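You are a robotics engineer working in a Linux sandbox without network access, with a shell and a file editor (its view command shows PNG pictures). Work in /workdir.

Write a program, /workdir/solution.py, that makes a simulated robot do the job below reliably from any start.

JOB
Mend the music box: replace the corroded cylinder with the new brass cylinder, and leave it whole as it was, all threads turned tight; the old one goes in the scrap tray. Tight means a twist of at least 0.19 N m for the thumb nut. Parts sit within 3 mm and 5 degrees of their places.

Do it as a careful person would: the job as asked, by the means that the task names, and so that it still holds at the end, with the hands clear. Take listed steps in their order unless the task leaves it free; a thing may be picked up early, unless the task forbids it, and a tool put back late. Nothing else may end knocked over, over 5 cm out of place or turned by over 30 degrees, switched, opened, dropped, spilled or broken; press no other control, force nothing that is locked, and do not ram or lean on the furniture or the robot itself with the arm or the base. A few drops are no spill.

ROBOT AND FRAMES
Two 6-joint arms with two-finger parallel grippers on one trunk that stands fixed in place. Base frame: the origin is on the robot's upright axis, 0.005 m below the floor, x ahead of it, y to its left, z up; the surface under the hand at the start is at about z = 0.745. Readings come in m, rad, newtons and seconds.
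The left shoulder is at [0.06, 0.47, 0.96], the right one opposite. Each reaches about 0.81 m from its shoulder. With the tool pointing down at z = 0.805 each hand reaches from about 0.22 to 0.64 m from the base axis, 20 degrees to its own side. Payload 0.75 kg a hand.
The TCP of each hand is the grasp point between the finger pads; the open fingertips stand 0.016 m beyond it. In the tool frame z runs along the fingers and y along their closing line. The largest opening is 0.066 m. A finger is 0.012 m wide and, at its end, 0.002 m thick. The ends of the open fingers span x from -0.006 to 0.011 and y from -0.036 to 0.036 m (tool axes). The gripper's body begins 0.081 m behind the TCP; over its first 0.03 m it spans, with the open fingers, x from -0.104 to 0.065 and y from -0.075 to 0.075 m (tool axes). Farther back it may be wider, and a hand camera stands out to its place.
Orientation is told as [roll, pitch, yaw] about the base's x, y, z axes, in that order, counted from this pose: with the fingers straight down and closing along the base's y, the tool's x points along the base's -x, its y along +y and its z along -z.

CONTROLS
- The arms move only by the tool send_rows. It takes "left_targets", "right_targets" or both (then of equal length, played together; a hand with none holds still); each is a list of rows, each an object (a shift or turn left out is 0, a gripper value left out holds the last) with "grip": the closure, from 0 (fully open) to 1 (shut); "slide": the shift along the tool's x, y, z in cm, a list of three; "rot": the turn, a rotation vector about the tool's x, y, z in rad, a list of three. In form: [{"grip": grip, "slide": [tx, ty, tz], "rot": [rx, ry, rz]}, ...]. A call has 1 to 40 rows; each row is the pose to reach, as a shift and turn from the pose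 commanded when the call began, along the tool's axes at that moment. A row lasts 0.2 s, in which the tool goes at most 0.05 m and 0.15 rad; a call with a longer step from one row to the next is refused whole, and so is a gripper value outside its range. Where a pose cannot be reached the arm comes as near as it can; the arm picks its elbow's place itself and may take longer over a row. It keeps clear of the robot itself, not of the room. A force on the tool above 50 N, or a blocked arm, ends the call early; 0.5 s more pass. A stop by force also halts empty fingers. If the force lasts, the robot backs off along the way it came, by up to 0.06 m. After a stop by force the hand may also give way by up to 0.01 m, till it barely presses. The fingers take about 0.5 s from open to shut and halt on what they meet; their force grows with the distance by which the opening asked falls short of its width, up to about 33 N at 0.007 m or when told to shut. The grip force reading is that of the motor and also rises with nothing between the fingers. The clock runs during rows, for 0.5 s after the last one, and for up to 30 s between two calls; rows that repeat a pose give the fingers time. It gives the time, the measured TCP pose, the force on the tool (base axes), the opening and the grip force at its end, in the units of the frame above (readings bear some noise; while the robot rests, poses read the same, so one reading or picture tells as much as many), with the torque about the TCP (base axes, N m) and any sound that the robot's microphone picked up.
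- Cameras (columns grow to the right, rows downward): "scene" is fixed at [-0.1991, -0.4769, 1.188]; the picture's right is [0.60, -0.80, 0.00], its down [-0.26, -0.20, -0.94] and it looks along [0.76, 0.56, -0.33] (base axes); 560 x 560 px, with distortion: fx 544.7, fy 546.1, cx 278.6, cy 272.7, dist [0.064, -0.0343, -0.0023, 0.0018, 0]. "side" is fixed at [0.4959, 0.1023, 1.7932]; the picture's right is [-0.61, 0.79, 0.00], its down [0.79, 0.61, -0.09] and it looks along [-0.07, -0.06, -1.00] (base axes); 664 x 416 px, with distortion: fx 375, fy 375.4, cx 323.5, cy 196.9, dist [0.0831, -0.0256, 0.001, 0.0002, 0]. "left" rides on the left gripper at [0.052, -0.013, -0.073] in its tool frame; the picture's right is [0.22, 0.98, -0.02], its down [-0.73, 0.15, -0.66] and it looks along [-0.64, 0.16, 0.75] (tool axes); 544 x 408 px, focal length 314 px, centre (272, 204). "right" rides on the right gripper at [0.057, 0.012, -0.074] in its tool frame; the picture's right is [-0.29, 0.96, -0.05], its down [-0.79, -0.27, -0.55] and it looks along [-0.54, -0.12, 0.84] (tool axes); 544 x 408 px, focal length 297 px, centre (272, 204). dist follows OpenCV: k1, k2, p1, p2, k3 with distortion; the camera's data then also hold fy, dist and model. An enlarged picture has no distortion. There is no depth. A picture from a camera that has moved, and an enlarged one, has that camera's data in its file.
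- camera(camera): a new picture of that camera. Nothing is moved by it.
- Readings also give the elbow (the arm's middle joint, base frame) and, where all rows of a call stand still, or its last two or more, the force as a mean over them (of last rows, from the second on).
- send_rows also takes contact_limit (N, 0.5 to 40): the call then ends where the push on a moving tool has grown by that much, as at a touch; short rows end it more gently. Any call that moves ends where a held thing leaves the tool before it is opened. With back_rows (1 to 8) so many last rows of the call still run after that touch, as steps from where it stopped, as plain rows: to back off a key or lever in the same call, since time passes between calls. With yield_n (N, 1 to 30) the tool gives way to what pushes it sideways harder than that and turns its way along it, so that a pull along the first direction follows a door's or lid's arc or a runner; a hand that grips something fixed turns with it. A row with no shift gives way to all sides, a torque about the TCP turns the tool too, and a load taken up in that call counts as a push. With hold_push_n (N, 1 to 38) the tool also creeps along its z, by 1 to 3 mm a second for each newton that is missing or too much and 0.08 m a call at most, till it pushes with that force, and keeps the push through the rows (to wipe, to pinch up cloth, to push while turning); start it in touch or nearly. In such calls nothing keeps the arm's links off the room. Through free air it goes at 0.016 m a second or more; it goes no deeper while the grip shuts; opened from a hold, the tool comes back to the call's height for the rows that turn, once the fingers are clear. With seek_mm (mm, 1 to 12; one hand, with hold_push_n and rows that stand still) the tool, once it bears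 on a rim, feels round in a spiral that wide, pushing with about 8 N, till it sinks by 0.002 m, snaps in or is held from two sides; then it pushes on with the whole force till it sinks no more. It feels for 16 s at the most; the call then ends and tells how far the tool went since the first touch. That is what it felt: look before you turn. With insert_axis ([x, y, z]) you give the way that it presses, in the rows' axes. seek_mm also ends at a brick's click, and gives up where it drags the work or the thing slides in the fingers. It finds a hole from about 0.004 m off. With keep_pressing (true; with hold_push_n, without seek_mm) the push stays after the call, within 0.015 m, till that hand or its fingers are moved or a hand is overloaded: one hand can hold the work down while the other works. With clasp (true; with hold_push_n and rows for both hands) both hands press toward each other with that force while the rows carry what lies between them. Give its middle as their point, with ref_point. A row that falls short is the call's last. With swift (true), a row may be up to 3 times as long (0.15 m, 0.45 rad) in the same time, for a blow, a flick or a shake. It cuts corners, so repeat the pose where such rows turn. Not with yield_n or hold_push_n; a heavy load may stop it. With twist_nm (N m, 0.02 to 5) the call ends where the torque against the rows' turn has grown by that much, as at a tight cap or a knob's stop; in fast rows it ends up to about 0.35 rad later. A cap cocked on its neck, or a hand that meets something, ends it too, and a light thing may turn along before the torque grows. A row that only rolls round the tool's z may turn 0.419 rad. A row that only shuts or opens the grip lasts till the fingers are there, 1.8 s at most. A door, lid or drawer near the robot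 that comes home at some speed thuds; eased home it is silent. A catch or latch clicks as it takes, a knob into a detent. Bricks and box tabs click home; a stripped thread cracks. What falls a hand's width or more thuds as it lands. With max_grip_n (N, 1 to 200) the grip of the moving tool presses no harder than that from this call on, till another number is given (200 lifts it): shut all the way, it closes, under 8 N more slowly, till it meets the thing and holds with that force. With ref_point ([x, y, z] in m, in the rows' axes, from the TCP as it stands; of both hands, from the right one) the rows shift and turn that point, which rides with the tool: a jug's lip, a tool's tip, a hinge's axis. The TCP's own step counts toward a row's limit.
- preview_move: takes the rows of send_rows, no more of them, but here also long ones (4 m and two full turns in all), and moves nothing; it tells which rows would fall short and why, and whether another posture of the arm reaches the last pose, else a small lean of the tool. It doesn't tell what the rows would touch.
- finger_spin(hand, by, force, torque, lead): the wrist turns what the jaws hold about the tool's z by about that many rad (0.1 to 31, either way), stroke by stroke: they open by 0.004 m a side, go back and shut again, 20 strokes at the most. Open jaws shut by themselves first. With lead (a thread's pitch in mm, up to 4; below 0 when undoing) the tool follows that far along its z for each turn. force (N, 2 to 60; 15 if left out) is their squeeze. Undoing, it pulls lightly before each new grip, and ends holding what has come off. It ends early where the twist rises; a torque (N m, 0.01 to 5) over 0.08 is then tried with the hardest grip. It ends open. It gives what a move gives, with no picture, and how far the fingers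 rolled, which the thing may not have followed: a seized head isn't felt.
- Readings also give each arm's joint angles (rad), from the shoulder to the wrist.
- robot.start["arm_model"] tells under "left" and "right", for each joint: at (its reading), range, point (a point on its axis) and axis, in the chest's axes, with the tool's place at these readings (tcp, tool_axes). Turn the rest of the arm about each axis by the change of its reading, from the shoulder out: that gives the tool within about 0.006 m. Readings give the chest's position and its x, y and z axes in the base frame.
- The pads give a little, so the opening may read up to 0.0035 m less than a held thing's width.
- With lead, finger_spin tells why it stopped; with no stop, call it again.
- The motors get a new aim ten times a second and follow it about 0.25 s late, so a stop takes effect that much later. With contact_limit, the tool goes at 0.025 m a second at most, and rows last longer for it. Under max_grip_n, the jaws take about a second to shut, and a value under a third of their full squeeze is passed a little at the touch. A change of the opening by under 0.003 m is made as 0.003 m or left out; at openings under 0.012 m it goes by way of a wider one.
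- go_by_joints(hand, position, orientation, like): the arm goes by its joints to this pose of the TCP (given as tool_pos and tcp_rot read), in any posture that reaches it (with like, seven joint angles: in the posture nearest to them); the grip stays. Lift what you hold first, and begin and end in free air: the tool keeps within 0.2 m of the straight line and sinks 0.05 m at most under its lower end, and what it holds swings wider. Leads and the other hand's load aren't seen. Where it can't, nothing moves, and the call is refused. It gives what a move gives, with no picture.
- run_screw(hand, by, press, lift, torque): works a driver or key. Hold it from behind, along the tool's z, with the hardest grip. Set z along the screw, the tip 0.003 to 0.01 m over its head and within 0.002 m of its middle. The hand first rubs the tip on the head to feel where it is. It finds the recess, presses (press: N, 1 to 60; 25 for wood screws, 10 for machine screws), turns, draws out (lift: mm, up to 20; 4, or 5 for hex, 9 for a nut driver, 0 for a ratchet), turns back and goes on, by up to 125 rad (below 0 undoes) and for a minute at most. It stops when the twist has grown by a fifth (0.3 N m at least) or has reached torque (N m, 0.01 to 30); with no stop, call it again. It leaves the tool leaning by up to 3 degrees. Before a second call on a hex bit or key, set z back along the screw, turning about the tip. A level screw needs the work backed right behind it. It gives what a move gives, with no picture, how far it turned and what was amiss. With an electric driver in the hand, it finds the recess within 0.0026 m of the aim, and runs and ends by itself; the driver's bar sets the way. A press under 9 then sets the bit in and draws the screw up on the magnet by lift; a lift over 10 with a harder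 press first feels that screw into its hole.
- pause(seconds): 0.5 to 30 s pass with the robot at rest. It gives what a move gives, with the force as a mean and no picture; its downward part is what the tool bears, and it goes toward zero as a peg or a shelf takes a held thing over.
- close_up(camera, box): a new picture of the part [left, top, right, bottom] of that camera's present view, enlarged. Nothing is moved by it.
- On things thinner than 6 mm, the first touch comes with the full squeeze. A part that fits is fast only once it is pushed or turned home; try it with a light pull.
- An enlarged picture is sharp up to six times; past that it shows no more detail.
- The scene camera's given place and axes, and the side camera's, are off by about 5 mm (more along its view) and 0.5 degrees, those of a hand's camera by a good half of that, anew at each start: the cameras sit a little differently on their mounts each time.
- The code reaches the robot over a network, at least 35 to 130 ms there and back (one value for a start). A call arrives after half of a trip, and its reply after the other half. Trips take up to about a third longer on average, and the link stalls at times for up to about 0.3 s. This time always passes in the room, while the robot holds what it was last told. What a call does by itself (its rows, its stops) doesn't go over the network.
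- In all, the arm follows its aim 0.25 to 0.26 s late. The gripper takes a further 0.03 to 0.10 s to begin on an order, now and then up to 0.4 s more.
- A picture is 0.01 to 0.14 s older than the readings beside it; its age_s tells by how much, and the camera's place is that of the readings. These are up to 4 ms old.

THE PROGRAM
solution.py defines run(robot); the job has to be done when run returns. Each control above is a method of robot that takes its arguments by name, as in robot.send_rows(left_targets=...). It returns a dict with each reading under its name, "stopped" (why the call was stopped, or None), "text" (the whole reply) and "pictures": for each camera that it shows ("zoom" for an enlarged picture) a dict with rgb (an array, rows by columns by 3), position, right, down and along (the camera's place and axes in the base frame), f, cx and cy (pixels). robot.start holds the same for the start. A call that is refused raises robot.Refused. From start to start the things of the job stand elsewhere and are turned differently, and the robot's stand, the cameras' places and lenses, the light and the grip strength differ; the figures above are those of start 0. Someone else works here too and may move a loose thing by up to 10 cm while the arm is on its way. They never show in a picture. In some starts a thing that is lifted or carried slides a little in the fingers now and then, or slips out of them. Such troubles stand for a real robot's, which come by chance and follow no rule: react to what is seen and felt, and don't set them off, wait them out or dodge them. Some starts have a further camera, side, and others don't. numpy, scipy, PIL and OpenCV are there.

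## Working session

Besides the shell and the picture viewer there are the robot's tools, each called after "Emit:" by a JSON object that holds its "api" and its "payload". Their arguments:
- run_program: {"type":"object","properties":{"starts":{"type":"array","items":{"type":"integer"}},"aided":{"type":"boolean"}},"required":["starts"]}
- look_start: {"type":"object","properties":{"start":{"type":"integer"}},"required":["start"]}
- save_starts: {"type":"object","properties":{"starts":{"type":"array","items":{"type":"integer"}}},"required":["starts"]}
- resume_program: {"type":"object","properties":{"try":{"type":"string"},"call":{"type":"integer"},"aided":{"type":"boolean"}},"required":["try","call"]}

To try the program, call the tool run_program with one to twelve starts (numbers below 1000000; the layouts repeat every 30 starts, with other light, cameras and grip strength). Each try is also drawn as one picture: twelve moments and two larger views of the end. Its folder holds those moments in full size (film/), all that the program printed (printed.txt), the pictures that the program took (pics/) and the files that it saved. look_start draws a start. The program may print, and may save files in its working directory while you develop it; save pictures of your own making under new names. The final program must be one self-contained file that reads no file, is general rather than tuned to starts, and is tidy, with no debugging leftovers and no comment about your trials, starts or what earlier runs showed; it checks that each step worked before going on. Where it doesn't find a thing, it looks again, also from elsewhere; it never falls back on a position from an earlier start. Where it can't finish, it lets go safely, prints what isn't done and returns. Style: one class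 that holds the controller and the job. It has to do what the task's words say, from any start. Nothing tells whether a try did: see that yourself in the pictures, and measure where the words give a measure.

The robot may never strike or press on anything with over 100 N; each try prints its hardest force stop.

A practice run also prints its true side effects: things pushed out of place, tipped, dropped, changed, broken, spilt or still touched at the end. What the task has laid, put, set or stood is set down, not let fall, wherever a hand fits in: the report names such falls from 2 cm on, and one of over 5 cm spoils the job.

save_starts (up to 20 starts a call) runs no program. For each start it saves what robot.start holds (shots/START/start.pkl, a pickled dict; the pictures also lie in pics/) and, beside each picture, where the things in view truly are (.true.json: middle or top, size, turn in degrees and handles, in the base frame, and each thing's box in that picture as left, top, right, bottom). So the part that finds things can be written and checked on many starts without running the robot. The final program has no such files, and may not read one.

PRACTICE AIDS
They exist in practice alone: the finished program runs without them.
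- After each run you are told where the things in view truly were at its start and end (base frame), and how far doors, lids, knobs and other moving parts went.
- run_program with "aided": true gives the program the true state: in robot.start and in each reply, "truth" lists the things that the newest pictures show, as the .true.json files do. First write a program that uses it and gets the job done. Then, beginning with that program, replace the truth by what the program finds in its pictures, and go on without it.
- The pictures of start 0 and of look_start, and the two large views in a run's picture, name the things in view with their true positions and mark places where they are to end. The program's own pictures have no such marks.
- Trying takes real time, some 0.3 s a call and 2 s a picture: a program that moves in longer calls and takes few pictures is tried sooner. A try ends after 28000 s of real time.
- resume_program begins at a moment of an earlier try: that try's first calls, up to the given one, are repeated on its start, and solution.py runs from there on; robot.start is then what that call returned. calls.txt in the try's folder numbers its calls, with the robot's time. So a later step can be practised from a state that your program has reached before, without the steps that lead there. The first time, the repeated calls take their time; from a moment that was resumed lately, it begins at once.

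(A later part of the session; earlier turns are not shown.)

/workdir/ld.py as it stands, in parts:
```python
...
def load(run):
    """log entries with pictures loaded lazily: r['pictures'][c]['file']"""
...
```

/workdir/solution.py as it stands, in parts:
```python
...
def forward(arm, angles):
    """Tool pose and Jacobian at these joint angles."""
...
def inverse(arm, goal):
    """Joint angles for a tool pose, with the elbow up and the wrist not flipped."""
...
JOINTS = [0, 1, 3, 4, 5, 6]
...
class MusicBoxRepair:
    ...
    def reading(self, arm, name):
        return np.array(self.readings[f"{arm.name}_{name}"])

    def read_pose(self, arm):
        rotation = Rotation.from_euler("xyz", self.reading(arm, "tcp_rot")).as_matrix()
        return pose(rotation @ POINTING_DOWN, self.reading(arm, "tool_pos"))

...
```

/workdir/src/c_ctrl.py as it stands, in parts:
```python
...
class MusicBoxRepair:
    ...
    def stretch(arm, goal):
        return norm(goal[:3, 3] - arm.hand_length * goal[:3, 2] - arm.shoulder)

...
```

```bash
cd /workdir; cat src/c_ctrl.py; cat e3.py; cat devlog.py; cat ld.py; cat mont.py; cat reach.py
```

```text
# ---------------------------------------------------------------- the robot at work

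FULL_OPENING = 0.066
REACH = 0.595                      # shoulder to wrist, with the elbow still a little bent
POINTING_DOWN = np.diag([-1.0, 1, -1])
JOINTS = [0, 1, 3, 4, 5, 6]

# The estimate: for each arm nine flaws and the tool's play, then the box's x, y, z, yaw and scale.
ARM_DOUBT = [0.012, 0.02, 0.03, 0.03, 0.04, 0.03, 0.03, 0.05, 0.05] + [0.6 * MM] * 3
BOX_STATE, SCALE = slice(24, 28), 28


class Trouble(Exception):
    """A step did not work."""


class MusicBoxRepair:
    def __init__(self, robot):
        self.robot = robot
        self.readings = robot.start
        self.left, self.right = self.arms = [self.make_arm("left", 1, 0), self.make_arm("right", -1, 12)]
        self.estimate = np.r_[np.zeros(28), 1.0]
        self.covariance = np.diag(np.square(ARM_DOUBT * 2 + [0.1, 0.1, 0.02, 1, 0.05]))
        self.old = self.make_part("corroded cylinder", cylinder(VERDIGRIS), CYLINDER_SEAT)
        self.new = self.make_part("brass cylinder", cylinder(BRASS), CYLINDER_SEAT, seated=False)
        self.bridge = self.make_part("bridge", BRIDGE, BRIDGE_SEAT)
        self.nuts = [self.make_part("thumb nut", NUT, seat) for seat in NUT_SEATS]
        self.parts = [self.old, self.new, self.bridge, *self.nuts]

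    def make_arm(self, name, side, first):
        start = self.robot.start
        model = start["arm_model"][name]
        chest = pose(np.array(start["chest axes"]).T, start["chest position"])
        points, axes = apply(chest, model["point"])[JOINTS], np.array(model["axis"])[JOINTS] @ chest[:3, :3].T
        tool = chest @ pose(Rotation.from_matrix(np.array(model["tool_axes"]).T).as_matrix(), model["tcp"])
        arm = SimpleNamespace(name=name, side=side, points=points, axes=axes / norm(axes, axis=1)[:, None],
                              zero=np.array(model["at"])[JOINTS], limits=np.array(model["range"])[JOINTS],
                              tool=tool, shoulder=points[1], hand_length=norm(tool[:3, 3] - points[4]),
                              flaws=slice(first, first + 9), play=slice(first + 9, first + 12), load=None)
        arm.command = self.read_pose(arm)
        arm.mount = inv(arm.command) @ camera_pose(start["pictures"][name])
        return arm

    @staticmethod
    def make_part(name, model, seat, seated=True):
        """A part's pose is in the base frame, or in the tool's while it is an arm's load."""
        return SimpleNamespace(name=name, model=model, seat=seat, seated=seated, pose=None)

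    # ------------------------------------------------------------ what is known

    @property
    def scale(self):
        return self.estimate[SCALE]

    @property
    def table(self):
        return self.estimate[BOX_STATE][2]

    def box_pose(self, estimate=None):
        *place, yaw = (self.estimate if estimate is None else estimate)[BOX_STATE]
        return pose(turn(Z * yaw), place)

    def seat_pose(self, part):
        return self.box_pose() @ shift(np.array(part.seat) * self.scale * MM)

    def box_solids(self, without=None):
        return np.concatenate([sized(BOX, self.scale)] + [sized(part.model, self.scale, part.seat)
                                                          for part in self.parts if part.seated and part is not without])

    def reading(self, arm, name):
        return np.array(self.readings[f"{arm.name}_{name}"])

    def read_pose(self, arm):
        rotation = Rotation.from_euler("xyz", self.reading(arm, "tcp_rot")).as_matrix()
        return pose(rotation @ POINTING_DOWN, self.reading(arm, "tool_pos"))

    def tool_pose(self, arm, estimate=None):
        """Where the tool truly is."""
        estimate = self.estimate if estimate is None else estimate
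        angles = self.reading(arm, "joint angles")[JOINTS]
        bent = forward(arm, angles + joint_errors(arm, angles, estimate[arm.flaws]))[0]
        return shift(estimate[arm.play]) @ bent @ inv(forward(arm, angles)[0]) @ self.read_pose(arm)

    def motor_angles(self, arm, goal):
        """What the joints read when the tool truly is at the goal."""
        angles = inverse(arm, shift(-self.estimate[arm.play]) @ goal)
        return angles - joint_errors(arm, angles, self.estimate[arm.flaws])

    def motor_pose(self, arm, goal):
        return forward(arm, self.motor_angles(arm, goal))[0]

    @staticmethod
    def stretch(arm, goal):
        return norm(goal[:3, 3] - arm.hand_length * goal[:3, 2] - arm.shoulder)

    def can_reach(self, arm, goal, reach=REACH):
        if not 0.2 < self.stretch(arm, goal) < reach:
            return False
        angles = inverse(arm, goal)
        return angles[4] > 0.25 and ((angles > arm.limits[:, 0] + 0.15) & (angles < arm.limits[:, 1] - 0.15)).all()

    @staticmethod
    def leaning(arm, place, lean=0.0, spin=0.0):
        """The tool at a place, leaning away from its shoulder, then spun about the vertical."""
        return pose(turn(Z * (heading(place - arm.shoulder) + spin)) @ turn(-Y * lean) @ POINTING_DOWN, place)

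    # ------------------------------------------------------------ moving

    def send(self, arm, commands, opening=None, **options):
        """Play commanded poses, one a row."""
        for first in range(0, len(commands), 20):
            rows = []
            for command in commands[first:first + 20]:
                step = gap(np.eye(4), inv(arm.command) @ command)
                rows.append({"slide": (100 * step[:3]).tolist(), "rot": step[3:].tolist()})
                if opening is not None:
                    rows[-1]["grip"] = float(np.clip(1 - opening / FULL_OPENING, 0, 1))
            self.readings = self.robot.send_rows(**{f"{arm.name}_targets": rows}, **options)
            arm.command = command
            if self.readings["stopped"] or "out of reach" in self.readings["text"]:
                arm.command = self.read_pose(arm)
                print('STOP', self.readings["text"])
                return False
        return True

    def glide(self, arm, command, pace=0.02, rows=3, **options):
        """Command a straight move, at most pace metres a row."""
        step = gap(arm.command, command)
        count = int(max(rows, np.ceil(norm(step[:3]) / pace), np.ceil(norm(step[3:]) / 0.14)))
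        return self.send(arm, [moved(arm.command, step * (row + 1) / count) for row in range(count)], **options)

    def travel(self, arm, goal, **options):
        """Go to a true pose on a straight line, turning the way that the joints allow."""
        start, end = inverse(arm, arm.command), self.motor_angles(arm, goal)
        way = forward(arm, end)[0][:3, 3] - arm.command[:3, 3]
        count = 3
        while True:
            shares = np.linspace(0, 1, count + 1)
            shares = shares - np.sin(2 * np.pi * shares) / 10
            path = [arm.command] + [pose(forward(arm, start + share * (end - start))[0][:3, :3],
                                         arm.command[:3, 3] + share * way) for share in shares[1:]]
            steps = np.array([gap(a, b) for a, b in zip(path, path[1:])])
            haste = max(norm(steps[:, :3], axis=1).max() / 0.04, norm(steps[:, 3:], axis=1).max() / 0.145)
            if haste <= 1:
                return self.send(arm, path[1:], **options)
            count = int(np.ceil(count * haste))

    def grip(self, arm, opening, **options):
        self.send(arm, [arm.command], opening, **options)
        return float(self.reading(arm, "gripper_width"))

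    def trimmed(self, arm, goal):
        """The command that takes out the tool's level offset from a goal.

        The wrist has far less friction than the big joints, so it makes the last millimetres.
        """
        error = gap(self.tool_pose(arm), goal)
        lever = arm.hand_length * arm.command[:3, 2]
        command = swing(Z * error[5], arm.command[:3, 3]) @ arm.command
        return swing(np.cross(Z, error[:3]) / lever[2], command[:3, 3] - lever) @ command

    def settle(self, arm, goal, tolerance=0.25 * MM):
        for _ in range(6):
            error = gap(self.tool_pose(arm), goal)
            print('   settle', (error[:3] / MM).round(2), np.degrees(error[3:]).round(2))
            if norm(error[:2]) < tolerance and abs(error[5]) < tolerance / 0.07:
                break
            self.glide(arm, self.trimmed(arm, goal), rows=2)

    def lower(self, arm, goal, stride=0.01, press=None):
        """Sink straight to a goal.  With press, stop once the tool is held up by that distance."""
        held_up = 0.0
        for _ in range(40):
            height = self.tool_pose(arm)[2, 3]
            drop = min(height - goal[2, 3], stride)
            if drop < 0.5 * MM:
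                return False
            self.glide(arm, shift(-Z * drop) @ self.trimmed(arm, goal))
            held_up = max(0.0, held_up + drop - (height - self.tool_pose(arm)[2, 3]))
            error = gap(self.tool_pose(arm), goal)
            print('   lower', (error[:3] / MM).round(2), np.degrees(error[3:]).round(2), round(held_up / MM, 1), self.reading(arm, 'contact_force'))
            if press and held_up > press:
                break
        return True

    def park(self, arm):
        self.travel(arm, self.leaning(arm, arm.shoulder + [0.27, 0.05 * arm.side, 0.1]))

    # ------------------------------------------------------------ looking

    def look(self, arm, box=None):
        if box is None:
            picture = self.robot.camera(camera=arm.name)["pictures"][arm.name]
        else:
            picture = self.robot.close_up(camera=arm.name, box=box)["pictures"]["zoom"]
        return make_view(picture, arm.mount, float(self.reading(arm, "gripper_width")))

    def to_camera(self, arm, estimate=None):
        return inv(self.tool_pose(arm, estimate) @ arm.mount)

    def calibrate_camera(self, arm):
        views = []
        for opening in (0.018, 0.04, FULL_OPENING):
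            self.grip(arm, opening)
            views.append(self.look(arm))
        arm.mount, quality = calibrate_mount(views, arm.mount)
        print('mount', arm.name, arm.mount[:3, 3], quality)

    def forget(self, states, doubt):
        self.covariance[states, :] = self.covariance[:, states] = 0
        self.covariance[states, states] = np.diag(np.square(doubt))

    def learn(self, arm, seen, near):
        """Kalman update from a sight of the box; near is the point of it that the view pins best."""
        def surprise(estimate):
            expected = self.to_camera(arm, estimate) @ self.box_pose(estimate)
            growth = estimate[SCALE] / self.scale
            return np.r_[apply(seen, near) * growth - apply(expected, near * growth),
                         rotvec(expected[:3, :3].T @ seen[:3, :3])]

        self.estimate[arm.play] = 0
        self.forget(arm.play, ARM_DOUBT[9:])
        error = surprise(self.estimate)
        slope = np.array([error - surprise(self.estimate + nudge) for nudge in 1e-5 * np.eye(29)]).T / 1e-5
        noise = np.diag(np.square([0.002 * norm(apply(seen, near))] * 3 + [0.008, 0.006, 0.003]))
        spread = slope @ self.covariance @ slope.T + noise
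        gain = self.covariance @ slope.T @ inv(spread)
        self.estimate = self.estimate + gain @ error
        self.covariance = self.covariance - gain @ spread @ gain.T
        print('   learn', arm.name, (error[:3] / MM).round(1), np.degrees(error[3:]).round(2), 'chi %.1f' % np.sqrt(error @ inv(spread) @ error), self.estimate[24:].round(4))

    def see_box(self, arm, view, wide=False):
        solids, guess = self.box_solids(), self.to_camera(arm) @ self.box_pose()
        if wide:
            guess, _ = drift(view, colour_map(view), solids, guess, [0.015] * 3 + [0.06] * 3)
        seen, quality = align([view], solids, guess, [0.02] * 3 + [0.1 if wide else 0.02] * 3)
        points, _, _, weights = visible_edges(view, seen, solids)
        print('   box q %.2f n %d' % (quality, weights.sum()))
        if quality > 0.5 and weights.sum() > 60:
            self.learn(arm, seen, np.average(points, 0, weights))

    def see_part(self, arm, view, part, doubt):
        frame = inv(arm.mount) if arm.load is part else self.to_camera(arm)
        seen, quality = align([view], sized(part.model, self.scale), frame @ part.pose, doubt)
        d = gap(part.pose, inv(frame) @ seen)
        print('   part', part.name, 'q %.2f' % quality, (d[:3] / MM).round(2), np.degrees(d[3:]).round(2))
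        part.pose = inv(frame) @ seen

np.set_printoptions(precision=4,suppress=True,linewidth=200)
def run(robot):
    j=MusicBoxRepair(robot)
    tr=lambda n:[(t['centre'],t['yaw'],t['tilt']) for t in j.readings['truth'] if t['name']==n]
    b=[t for t in robot.start['truth'] if t['name']=='music box'][0]
    j.estimate[BOX_STATE]=[*b['centre'][:2],b['foot_top_z'][0],np.radians(b['yaw'])];print(j.estimate[24:],b['size'][0]/.24)
    j.park(j.left);a=j.right
    nut=min(j.nuts,key=lambda n:norm(j.seat_pose(n)[:3,3]-a.shoulder))
    p=j.seat_pose(nut)[:3,3]
    j.travel(a,j.leaning(a,p+[-.05,-.02,.15],.1));j.calibrate_camera(a);j.see_box(a,j.look(a),True)
    for d,l,s in(([-.05,0,.08],.1,-.6),([-.02,-.02,.08],.2,.7)):
        j.travel(a,j.leaning(a,p+d,l,s));j.see_box(a,j.look(a),True)
    def goal(): return j.leaning(a,nut.pose[:3,3]+Z*(.008*j.scale+.0135))
    nut.pose=j.seat_pose(nut)
    j.travel(a,shift(Z*.04)@goal(),opening=.045)
    for hgt in(.022,0):
        j.lower(a,shift(Z*hgt)@goal());j.settle(a,goal())
        v=j.look(a);j.see_box(a,v);nut.pose=j.seat_pose(nut);j.see_part(a,v,nut,[.005]*3+[.001]*3)
    j.settle(a,goal())
    print(j.grip(a,0),j.readings['text']);j.look(a,[136,102,408,306]);print(tr('thumb nut'),tr('music box'))
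    j.grip(a,.036)
    for i in range(8):
        j.readings=robot.finger_spin(hand='right',by=-6.28,lead=-1.5,force=30);a.command=j.read_pose(a)
        print('\n'.join(l for l in j.readings['text'].split('\n') if not l.startswith(('left','chest'))));print(tr('thumb nut'),tr('music box'))
        j.look(a)
        if j.reading(a,'gripper_width')<.028:break
    j.glide(a,shift(Z*.03)@a.command);j.look(a);j.look(a,[136,50,408,254]);print(tr('thumb nut'),tr('music box'))
    sc=robot.start['pictures']['scene'];q=apply(inv(camera_pose(sc)),p+Z*.02);u=q[:2]/q[2]*sc['f']+[sc['cx'],sc['cy']]
    robot.close_up(camera='scene',box=[int(x) for x in(*(u-40),*(u+40))])

import pickle as _pk, time as _tm, traceback as _tb
class _Rec:
    """development only: records every call"""
    def __init__(s, robot):
        s._r = robot; s.start = robot.start; s.Refused = robot.Refused
        s.log = [('start', {}, s._slim(robot.start), 0)]
    def _slim(s, r):
        d = {k: v for k, v in r.items() if k != 'pictures'}
        d['pictures'] = {c: {k: v for k, v in p.items() if k != 'rgb'} for c, p in r['pictures'].items()}
        return d
    def __getattr__(s, n):
        def f(**kw):
            t = _tm.time()
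            try:
                r = getattr(s._r, n)(**kw)
            except s.Refused as e:
                s.log.append((n, kw, {'refused': str(e), 'pictures': {}}, 0)); print('REFUSED', n, e); raise
            s.log.append((n, kw, s._slim(r), _tm.time() - t))
            return r
        return f
_run = run
def run(robot):
    rec = _Rec(robot); t = _tm.time(); c = _tm.process_time()
    try:
        _run(rec)
    except Exception:
        print(_tb.format_exc())
    finally:
        _pk.dump(rec.log, open('log.pkl', 'wb'))
        print('real %.0f s, cpu %.0f s, calls %d' % (_tm.time() - t, _tm.process_time() - c, len(rec.log)))
import pickle,glob,cv2,numpy as np,json
def load(run):
    """log entries with pictures loaded lazily: r['pictures'][c]['file']"""
    L=pickle.load(open(f'runs/{run}/log.pkl','rb'))
    fs=sorted(glob.glob(f'runs/{run}/pics/*.png'),key=lambda f:int(f.split('/')[-1].split('_')[0]))
    js={}
    for f in fs:
        j=json.load(open(f[:-4]+'.json')); js.setdefault((tuple(j['position']),j['f'],j['cx'],j['age_s']),[]).append(f)
    for n,kw,r,t in L:
        for c,p in r['pictures'].items():
            l=js.get((tuple(p['position']),p['f'],p['cx'],p['age_s']))
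            p['file']=l.pop(0) if l else None
    return L
def views(run):
    L=load(run);out=[];last=None
    for i,(n,kw,r,t) in enumerate(L):
        if 'left_tool_pos' in r:last=r
        if n in('close_up','camera') and r['pictures']:
            p=list(r['pictures'].values())[0]
            out.append(dict(i=i,cam=kw['camera'],pic=p,read=last,kind=n,truth=r.get('truth'),box=kw.get('box')))
    return L,out
def rgb(p): return cv2.imread(p['file'])[:,:,::-1]
import sys,cv2,numpy as np
def mont(files,out,cols,w):
    ims=[]
    for f in files:
        im=cv2.imread(f) if isinstance(f,str) else f
        if im is None: continue
        s=w/im.shape[1]
        im=cv2.resize(im,None,fx=s,fy=s,interpolation=cv2.INTER_AREA if s<1 else cv2.INTER_CUBIC)
        if isinstance(f,str): cv2.putText(im,f[-32:],(3,12),0,0.4,(0,255,255),1)
        ims.append(im)
    h=max(i.shape[0] for i in ims)
    rows=(len(ims)+cols-1)//cols
    M=np.zeros((rows*h,cols*w,3),np.uint8)
    for i,im in enumerate(ims):
        M[i//cols*h:i//cols*h+im.shape[0],i%cols*w:i%cols*w+min(w,im.shape[1])]=im[:,:w]
    cv2.imwrite(out,M)
if __name__=='__main__':
    mont(sys.argv[4:],sys.argv[1],int(sys.argv[2]),int(sys.argv[3]))
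import json,glob,numpy as np
def things(s):
    th={}
    for f in glob.glob(f'shots/{s}/pics/*.true.json'):
        for t in json.load(open(f))['things']:
            th[(t['name'],tuple(t.get('centre',t.get('top'))))]=t
    return [th[k] for k in sorted(th)]
if __name__=='__main__':
  for s in range(20):
    o=''
    for t in things(s):
        if t['name'] in('thumb nut','brass cylinder','corroded cylinder','scrap tray','bearing bridge'):
            c=np.array(t['centre'][:2])
            if t['name']=='bearing bridge':
                y=np.radians(t['yaw']); c=c+0.022*np.array([-np.sin(y),np.cos(y)])
            o+=' %s L%.2f R%.2f |'%(t['name'][:5],np.hypot(*(c-[.06,.47])),np.hypot(*(c-[.06,-.47])))
    print(s,o)
```

```bash
cd /workdir; cat runs/005_start1/printed.txt | cut -c1-400 | head -150; ls runs/005_start1 runs/005_start1/pics | head -60
```

```text
[ 0.39   -0.132   0.73   -1.8326  1.    ] 1.0458333333333334
mount right [ 0.0476  0.0112 -0.0682] 0.6280646599735913
   box q 0.65 n 891
   learn right [-12.9  -7.2 -15.7] [ 0.99 -3.63  5.13] chi 2.0 [ 0.3857 -0.1245  0.7412 -1.7652  1.0197]
   box q 0.65 n 1011
   learn right [-0.8 -1.9  3.2] [ 0.71 -0.47 -0.39] chi 3.0 [ 0.388  -0.1257  0.7299 -1.7907  1.0448]
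   box q 0.62 n 802
   learn right [-0.9  0.7 -0.8] [0.89 0.33 0.07] chi 2.0 [ 0.3901 -0.1273  0.7282 -1.8156  1.0446]
   lower [ -1.81  -0.65 -10.25] [-0.07  0.09  0.01] 1.7 [-0.9 -0.7  2.7]
   lower [-1.03 -1.55 -3.36] [-0.34 -0.07  0.13] 4.8 [0.6 0.3 2.7]
   lower [-0.02 -0.57  0.46] [-0.19 -0.3  -0.15] 4.3 [-2.  -1.6  2.9]
   settle [ -0.02  -0.57 -21.54] [-0.19 -0.3  -0.15]
   settle [  0.08  -0.43 -21.33] [-0.1  -0.3  -0.14]
   settle [  0.83   1.42 -18.93] [ 0.44 -0.66 -0.17]
   settle [  0.41   0.81 -18.76] [ 0.28 -0.5   0.07]
   settle [ -0.21  -0.05 -19.11] [ 0.1  -0.29  0.08]
   box q 0.61 n 539
   learn right [-0.3  0.4 -0.7] [ 0.15 -0.28 -0.12] chi 1.3 [ 0.3913 -0.1266  0.7283 -1.8211  1.0441]
   part thumb nut q 0.54 [ 0.22 -0.06 -0.2 ] [ 0. -0.  0.]
   lower [ -0.8   -0.41 -10.83] [-0.18  0.05  0.42] 2.0 [0.1 1.2 3.6]
   lower [ 0.55  0.84 -0.41] [ 0.26 -0.38  0.12] 1.6 [-2.5 -2.   2.5]
   settle [ 0.55  0.84 -0.41] [ 0.26 -0.38  0.12]
   settle [-0.48  0.07 -0.05] [-0.05 -0.18 -0.04]
   settle [-0.48 -0.05 -0.06] [-0.02 -0.22 -0.16]
   settle [-0.29 -0.33 -0.17] [-0.16 -0.13 -0.03]
   settle [-0.29 -0.33 -0.17] [-0.16 -0.13 -0.03]
   settle [ 0.23  0.04 -0.28] [-0.02 -0.46  0.07]
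   box q 0.54 n 495
   learn right [-0.3  0.6  0. ] [-0.01 -0.45 -0.26] chi 2.0 [ 0.3925 -0.1259  0.7278 -1.824   1.0457]
   part thumb nut q 0.52 [ 0.46 -0.06 -0.38] [ 0. -0.  0.]
   settle [ 1.17  0.23 -0.48] [-0.08 -0.39  0.15]
   settle [ 0.36  0.16 -0.14] [ 0.06 -0.13  0.2 ]
   settle [ 0.44 -0.12 -0.06] [-0.06 -0.22 -0.14]
   settle [-0.71 -0.03 -0.16] [-0.14  0.1  -0.08]
   settle [-0.51 -0.25 -0.1 ] [-0.22  0.03  0.15]
   settle [-0.21 -0.32 -0.1 ] [-0.27 -0.17  0.16]
0.0265 t: 44.8
left_tool_pos: [0.3279, 0.5196, 1.0552]
left_tcp_rot: [-0.023, 0.01, 0.183]
left_contact_force: [-3.1, -0.9, -3.8]
left_mean force: [-4.18, -1.16, -4.1]
left_wrist_torque: [0.11, -0.13, 0.02]
left_gripper_width: 0.0659
left_gripper_force: 0.2
left_joint angles: [-0.201, -0.279, 0.0, 1.883, 0.023, 1.548, -0.017]
left_elbow: [0.035, 0.4648, 1.265]
right_tool_pos: [0.4004, -0.2158, 0.8292]
right_tcp_rot: [-0.031, 0.047, 0.747]
right_contact_force: [2.6, 0.9, 0.6]
right_mean force: [0.85, 0.2, 1.2]
right_wrist_torque: [0.05, 0.3, -0.08]
right_gripper_width: 0.0265
right_gripper_force: 30.9
right_joint angles: [0.658, 0.468, 0.0, 1.717, -0.042, 1.004, -0.068]
right_elbow: [0.2089, -0.3549, 1.201]
right joints allow a turn about the tool's z of: [3.142, -2.967]
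chest position: [0.0, -0.0001, 0.96]
chest axes: [[1.0, 0.0, -0.0001], [0.0, 1.0, 0.0], [0.0001, 0.0, 1.0]]
[([0.436, -0.068, 0.819], 46.0, 0), ([0.397, -0.211, 0.819], -23.0, 0)] [([0.39, -0.132, 0.777], -105.0, 0)]
t: 96.8
right_tool_pos: [0.3994, -0.2159, 0.8321]
right_tcp_rot: [0.063, 0.002, 2.793]
right_contact_force: [-1.8, -0.6, 0.6]
right_mean force: [-0.93, -0.62, 0.03]
right_wrist_torque: [-0.05, -0.05, 0.08]
right_gripper_width: 0.0613
right_gripper_force: 0.0
right_joint angles: [0.66, 0.464, 0.0, 1.71, -0.042, 1.021, -2.112]
right_elbow: [0.2077, -0.3549, 1.2019]
fingers rolled: -6.283
strokes: 5
[([0.436, -0.068, 0.819], 46.0, 0), ([0.397, -0.212, 0.82], -24.0, 0)] [([0.389, -0.133, 0.777], -105.0, 0)]
t: 139.7
right_tool_pos: [0.3998, -0.216, 0.8333]
right_tcp_rot: [0.065, 0.002, 2.786]
right_contact_force: [0.3, -0.3, -0.1]
right_mean force: [-0.02, 0.58, 0.34]
right_wrist_torque: [-0.07, 0.02, 0.03]
right_gripper_width: 0.0659
right_gripper_force: 0.1
right_joint angles: [0.658, 0.463, 0.0, 1.707, -0.042, 1.026, -2.105]
right_elbow: [0.2077, -0.3549, 1.2019]
fingers rolled: -6.283
strokes: 3
[([0.436, -0.068, 0.819], 46.0, 0), ([0.397, -0.211, 0.821], -25.0, 0)] [([0.389, -0.132, 0.777], -105.0, 0)]
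t: 190.1
right_tool_pos: [0.3997, -0.2162, 0.8357]
right_tcp_rot: [0.071, 0.0, 2.754]
right_contact_force: [-0.3, 0.7, -0.6]
right_mean force: [-0.31, -0.03, -0.28]
right_wrist_torque: [-0.08, -0.02, 0.05]
right_gripper_width: 0.0613
right_gripper_force: 0.1
right_joint angles: [0.658, 0.463, 0.0, 1.698, -0.042, 1.044, -2.073]
right_elbow: [0.2077, -0.3549, 1.2019]
fingers rolled: -6.283
strokes: 4
[([0.436, -0.068, 0.819], 46.0, 0), ([0.396, -0.212, 0.822], -24.0, 0)] [([0.389, -0.132, 0.777], -105.0, 0)]
t: 223.0
right_tool_pos: [0.3993, -0.2159, 0.8362]
right_tcp_rot: [0.073, -0.002, 2.742]
right_contact_force: [0.3, -0.1, -0.5]
right_mean force: [-0.06, 0.04, 0.1]
right_wrist_torque: [-0.04, -0.06, 0.01]
right_gripper_width: 0.0412
right_gripper_force: 0.2
right_joint angles: [0.66, 0.463, 0.0, 1.696, -0.04, 1.047, -2.061]
right_elbow: [0.2077, -0.3549, 1.2019]
fingers rolled: -6.283
strokes: 3
[([0.436, -0.068, 0.819], 46.0, 0), ([0.396, -0.211, 0.823], -23.0, 0)] [([0.389, -0.132, 0.777], -105.0, 0)]
t: 272.9
right_tool_pos: [0.3975, -0.2148, 0.845]
right_tcp_rot: [0.072, 0.005, 2.718]
right_contact_force: [-0.9, 0.9, 0.4]
right_mean force: [-1.14, -0.67, 0.35]
right_wrist_torque: [-0.07, -0.04, 0.07]
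right_gripper_width: 0.0657
right_gripper_force: 0.0
right_joint angles: [0.667, 0.443, 0.0, 1.696, -0.045, 1.063, -2.03]
right_elbow: [0.2028, -0.3569, 1.2059]
fingers rolled: -6.283
strokes: 3
[([0.436, -0.068, 0.819], 46.0, 0), ([0.396, -0.211, 0.824], -16.0, 0)] [([0.389, -0.132, 0.777], -105.0, 0)]
t: 321.6
right_tool_pos: [0.4033, -0.2139, 0.8524]
right_tcp_rot: [-0.052, 0.028, 0.253]
right_contact_force: [-1.4, -0.5, 1.6]
right_mean force: [-0.56, -0.26, 1.54]
right_wrist_torque: [-0.17, 0.13, -0.04]
right_gripper_width: 0.0
right_gripper_force: 24.2
right_joint angles: [0.658, 0.436, 0.0, 1.677, -0.042, 1.075, 0.424]
right_elbow: [0.2029, -0.359, 1.2069]
fingers rolled: -3.84
strokes: 2
stopped: the grip shut on nothing
[([0.436, -0.068, 0.819], 46.0, 0), ([0.396, -0.211, 0.825], -157.0, 0)] [([0.389, -0.132, 0.777], -105.0, 0)]
[([0.436, -0.068, 0.819], 46.0, 0), ([0.396, -0.211, 0.825], -157.0, 0)] [([0.389, -0.132, 0.777], -105.0, 0)]
real 292 s, cpu 2 s, calls 57
runs/005_start1:
calls.txt
film
film.png
log.pkl
pics
printed.txt
solution.py

runs/005_start1/pics:
000_left.json
000_left.png
000_right.json
000_right.png
000_scene.json
000_scene.png
000_side.json
000_side.png
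006_right.json
006_right.png
008_right.json
008_right.png
011_right.json
011_right.png
012_right.json
012_right.png
014_right.json
014_right.png
017_right.json
017_right.png
028_right.json
028_right.png
037_right.json
037_right.png
046_zoom.json
046_zoom.png
051_right.json
051_right.png
054_right.json
054_right.png
057_right.json
057_right.png
060_right.json
060_right.png
063_right.json
063_right.png
066_right.json
066_right.png
068_right.json
068_right.png
069_zoom.json
069_zoom.png
070_zoom.json
070_zoom.png
```

View /workdir/start0/pics/000_scene.png

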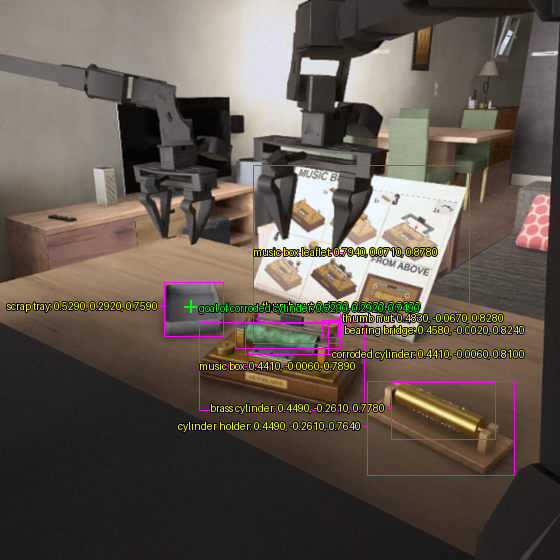

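```bash
cd /workdir; python3 mont.py v/a.png 3 480 runs/005_start1/pics/{014_right,037_right,046_zoom,066_right,069_zoom,070_zoom}.png
```

```text
(no output)
```

View /workdir/v/a.png

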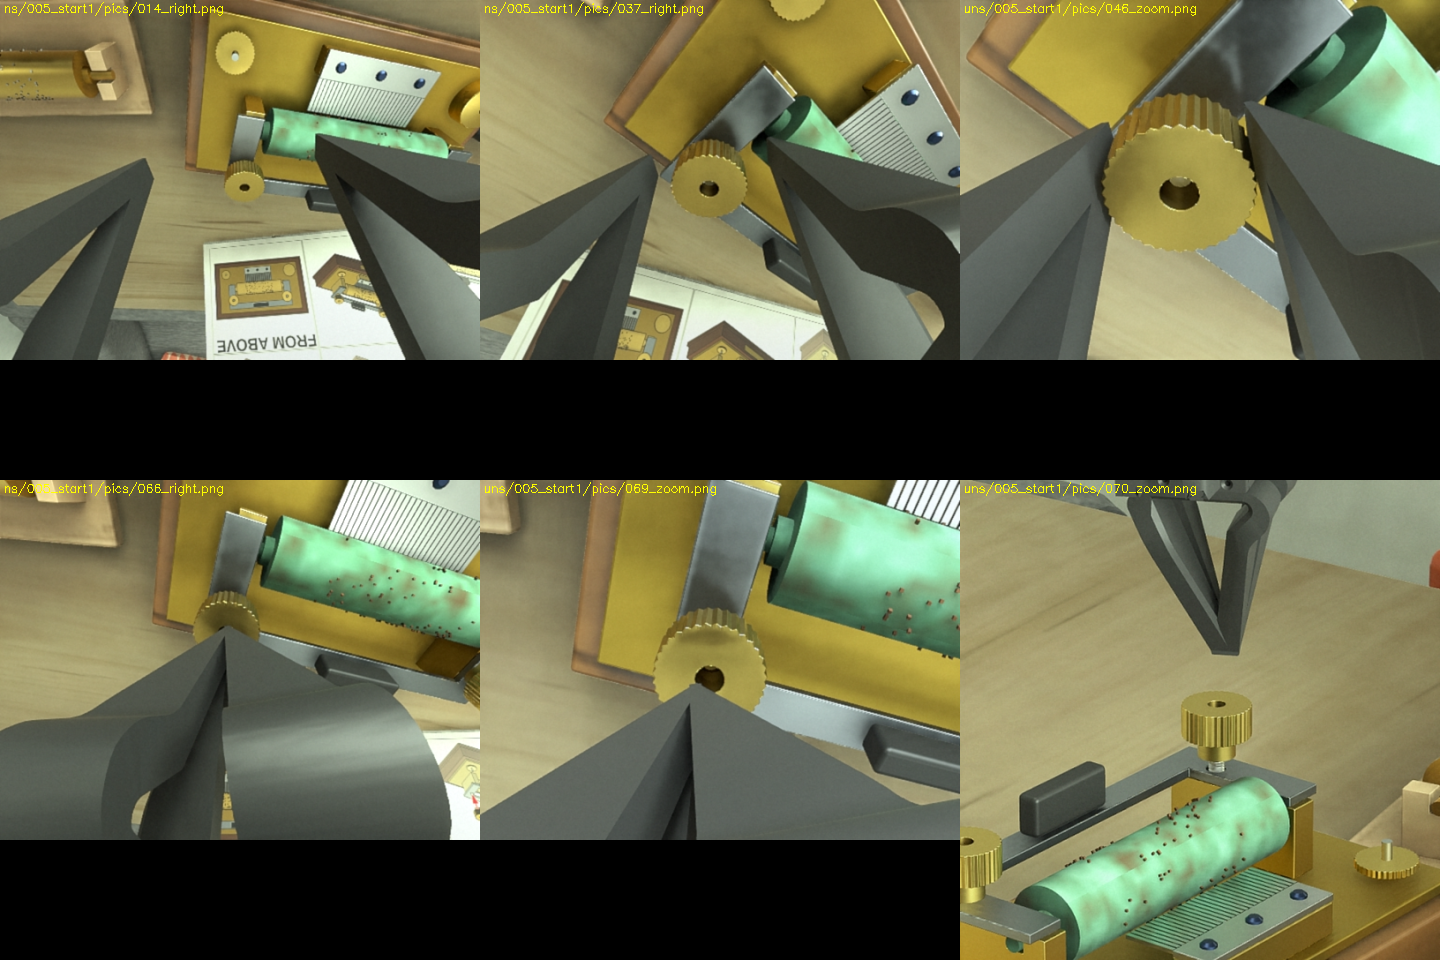

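```bash
cd /workdir; cat > mk.sh <<'E'
#!/bin/bash
# mk.sh [extra files]: build solution.py (dev build: with extras + devlog)
cd /workdir; cat src/[a-z]_*.py > core.py
if [ $# -gt 0 ]; then cat core.py "$@" > solution.py; else cp core.py solution.py; fi
python3 -m py_compile solution.py
E
chmod +x mk.sh; cat src/[a-z]_*.py > core.py
export OMP_NUM_THREADS=1 OPENBLAS_NUM_THREADS=1
cat > t2.py <<'E'
from core import *
import pickle
np.set_printoptions(precision=4,suppress=True,linewidth=200)
st=pickle.load(open('shots/0/start.pkl','rb'))
j=MusicBoxRepair(SimpleNamespace(start=st))
for a in j.arms:
    print(a.name,a.zero,a.limits.T,a.points,a.axes,a.tool,sep='\n')
    q=j.reading(a,'joint angles')[JOINTS]
    print(q,inverse(a,forward(a,q)[0]),inverse(a,j.read_pose(a)))
E
python3 t2.py; python3 reach.py
```

```text
left
[0.7604 0.3353 1.4043 0.0002 1.4177 0.7561]
[[-3.0543 -1.8151  0.0349 -3.0543 -1.8326 -3.0543]
 [ 3.0543  1.2217  3.1067  3.0543  2.1991  3.0543]]
[[0.0598 0.4699 0.912 ]
 [0.0598 0.4699 0.96  ]
 [0.172  0.3631 1.2237]
 [0.3149 0.2272 1.1901]
 [0.3863 0.1593 1.1733]
 [0.3851 0.1604 1.0686]]
[[ 0.      0.     -1.    ]
 [ 0.6893  0.7245  0.    ]
 [ 0.6893  0.7245  0.    ]
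 [-0.7142  0.6795  0.168 ]
 [ 0.6893  0.7245 -0.0002]
 [ 0.0115 -0.0107  0.9999]]
[[-0.9999  0.0037 -0.0107  0.3841]
 [ 0.0036  0.9999  0.0107  0.1614]
 [ 0.0107  0.0107 -0.9999  0.9736]
 [ 0.      0.      0.      1.    ]]
[0.761 0.335 1.405 0.    1.417 0.756] [ 0.7611  0.3349  1.4049 -0.0006  1.4174  0.7562] [ 0.7602  0.3355  1.4035 -0.0012  1.4183  0.7567]
right
[0.8903 0.1956 1.4106 0.0012 1.5492 0.8854]
[[-3.0543 -1.8151  0.0349 -3.0543 -1.8326 -3.0543]
 [ 3.0543  1.2217  3.1067  3.0543  2.1991  3.0543]]
[[ 0.0598 -0.4701  0.9119]
 [ 0.0598 -0.4701  0.96  ]
 [ 0.1333 -0.3794  1.2427]
 [ 0.259  -0.224   1.2356]
 [ 0.3219 -0.1463  1.2321]
 [ 0.3209 -0.1474  1.1273]]
[[ 0.      0.      1.    ]
 [-0.7772  0.6292  0.    ]
 [-0.7772  0.6292  0.    ]
 [ 0.6288  0.7767 -0.0355]
 [-0.7772  0.6293  0.0013]
 [-0.0096 -0.0099 -0.9999]]
[[-1.     -0.004  -0.0088  0.3201]
 [-0.0039  0.9999 -0.0099 -0.1483]
 [ 0.0089 -0.0099 -0.9999  1.0323]
 [ 0.      0.      0.      1.    ]]
[0.89  0.195 1.41  0.002 1.55  0.885] [0.89   0.1949 1.4099 0.0013 1.5505 0.8851] [0.8901 0.1959 1.41   0.0006 1.55   0.8852]
0  beari L0.63 R0.63 | brass L0.83 R0.44 | corro L0.61 R0.60 | scrap L0.50 R0.89 | thumb L0.56 R0.66 | thumb L0.68 R0.58 |
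1  beari L0.72 R0.49 | brass L0.89 R0.28 | corro L0.69 R0.47 | scrap L0.49 R0.68 | thumb L0.76 R0.43 | thumb L0.66 R0.55 |
2  beari L0.62 R0.54 | brass L0.82 R0.34 | corro L0.59 R0.53 | scrap L0.43 R0.80 | thumb L0.67 R0.47 | thumb L0.56 R0.61 |
3  beari L0.62 R0.60 | brass L0.79 R0.41 | corro L0.59 R0.58 | scrap L0.41 R0.86 | thumb L0.66 R0.54 | thumb L0.56 R0.65 |
4  beari L0.86 R0.62 | brass L0.95 R0.43 | corro L0.82 R0.59 | scrap L0.54 R0.79 | thumb L0.88 R0.56 | thumb L0.82 R0.67 |
5  beari L0.78 R0.45 | brass L1.00 R0.34 | corro L0.74 R0.45 | scrap L0.61 R0.73 | thumb L0.77 R0.38 | thumb L0.77 R0.52 |
6  beari L0.59 R0.65 | brass L0.79 R0.45 | corro L0.58 R0.62 | scrap L0.41 R0.87 | thumb L0.53 R0.68 | thumb L0.65 R0.60 |
7  beari L0.61 R0.61 | brass L0.81 R0.49 | corro L0.58 R0.59 | scrap L0.44 R0.86 | thumb L0.64 R0.54 | thumb L0.56 R0.66 |
8  beari L0.61 R0.56 | brass L0.86 R0.49 | corro L0.61 R0.52 | scrap L0.38 R0.79 | thumb L0.54 R0.56 | thumb L0.67 R0.54 |
9  beari L0.74 R0.57 | brass L0.75 R0.36 | corro L0.72 R0.54 | scrap L0.40 R0.79 | thumb L0.80 R0.52 | thumb L0.68 R0.61 |
10  beari L0.71 R0.54 | brass L0.93 R0.35 | corro L0.73 R0.50 | scrap L0.59 R0.72 | thumb L0.65 R0.51 | thumb L0.79 R0.55 |
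11  beari L0.61 R0.63 | brass L0.79 R0.33 | corro L0.60 R0.59 | scrap L0.39 R0.81 | thumb L0.54 R0.65 | thumb L0.68 R0.59 |
12  beari L0.54 R0.80 | brass L0.78 R0.59 | corro L0.55 R0.76 | scrap L0.42 R0.95 | thumb L0.48 R0.76 | thumb L0.61 R0.81 |
13  beari L0.63 R0.72 | brass L0.69 R0.42 | corro L0.60 R0.69 | scrap L0.32 R0.86 | thumb L0.57 R0.77 | thumb L0.67 R0.66 |
14  beari L0.73 R0.59 | brass L0.89 R0.38 | corro L0.71 R0.56 | scrap L0.59 R0.83 | thumb L0.67 R0.62 | thumb L0.79 R0.54 |
15  beari L0.68 R0.48 | brass L0.91 R0.29 | corro L0.66 R0.45 | scrap L0.43 R0.72 | thumb L0.74 R0.42 | thumb L0.61 R0.53 |
16  beari L0.63 R0.63 | brass L0.84 R0.45 | corro L0.61 R0.60 | scrap L0.44 R0.83 | thumb L0.56 R0.67 | thumb L0.68 R0.57 |
17  beari L0.70 R0.60 | brass L0.91 R0.42 | corro L0.68 R0.56 | scrap L0.47 R0.80 | thumb L0.63 R0.63 | thumb L0.76 R0.55 |
18  beari L0.50 R0.75 | brass L0.69 R0.48 | corro L0.48 R0.72 | scrap L0.28 R0.92 | thumb L0.44 R0.79 | thumb L0.55 R0.69 |
19  beari L0.49 R0.73 | brass L0.73 R0.53 | corro L0.48 R0.69 | scrap L0.24 R0.89 | thumb L0.42 R0.75 | thumb L0.56 R0.68 |
```

```bash
cd /workdir; export OMP_NUM_THREADS=1 OPENBLAS_NUM_THREADS=1
cat > t2.py <<'E'
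from core import *
import pickle
np.set_printoptions(precision=3,suppress=True,linewidth=200)
rng=np.random.default_rng(0)
for s in (0,1,2):
  st=pickle.load(open(f'shots/{s}/start.pkl','rb'))
  j=MusicBoxRepair(SimpleNamespace(start=st))
  for a in j.arms:
    bad=0
    for i in range(300):
        q=rng.uniform([-.5,-.5,.3,-1.2,.3,-3],[1.7,1.1,2.4,1.2,2,3])
        g=forward(a,q)[0];r=inverse(a,g)
        if abs(r-q).max()>.01:
            bad+=1
            if bad<3: print(a.name,q,r,j.stretch(a,g))
    print(s,a.name,bad)
E
python3 t2.py
```

```text
left [ 1.59  -0.451  0.439 -1.133  1.432 -1.679] [-1.551 -0.181  0.438  2.028  1.538 -1.9  ] 0.6013770323347499
left [-0.335 -0.459  0.752 -0.873  1.651 -2.09 ] [-0.345 -0.459  0.751 -0.863  1.65  -2.093] 0.5825955594570513
0 left 6
right [ 0.483 -0.486  0.427  0.437  1.477  0.451] [ 3.624 -0.135  0.429 -2.704  1.688  0.55 ] 0.6017978932480774
right [-0.372 -0.433  0.482 -0.782  1.576  0.991] [ 2.768 -0.243  0.482  2.339  1.779  0.784] 0.5996771777382159
0 right 6
left [ 0.078 -0.406  0.657 -0.607  0.562 -1.011] [ 0.068 -0.406  0.657 -0.592  0.56  -1.016] 0.5897564384461071
left [ 0.45  -0.431  0.604 -0.231  0.707 -1.876] [ 3.587 -0.366  0.605  2.98   1.111 -1.978] 0.5931864304673604
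1 left 5
right [ 1.091 -0.428  0.642 -0.171  0.574 -0.15 ] [-2.055 -0.406  0.643  3.037  1.019 -0.236] 0.5908017562671977
right [ 0.706 -0.435  0.735 -0.289  0.545 -2.457] [ 0.691 -0.435  0.734 -0.266  0.546 -2.467] 0.5840971699501857
1 right 11
left [ 0.952 -0.386  0.42  -0.79   1.549  0.853] [-2.19  -0.229  0.423  2.342  1.707  0.691] 0.6019845821305347
left [ 0.979 -0.413  0.4   -0.81   1.723 -0.968] [-2.162 -0.182  0.4    2.297  1.862 -1.124] 0.602717053253218
2 left 4
right [ 0.399 -0.459  0.317 -0.53   0.663  1.256] [ 3.541 -0.055  0.321  2.678  0.771  1.167] 0.6047040080055812
right [ 0.989 -0.391  0.544 -1.134  0.716  1.046] [-2.145 -0.346  0.545  2.282  0.909  0.64 ] 0.5966724227071282
2 right 2
```

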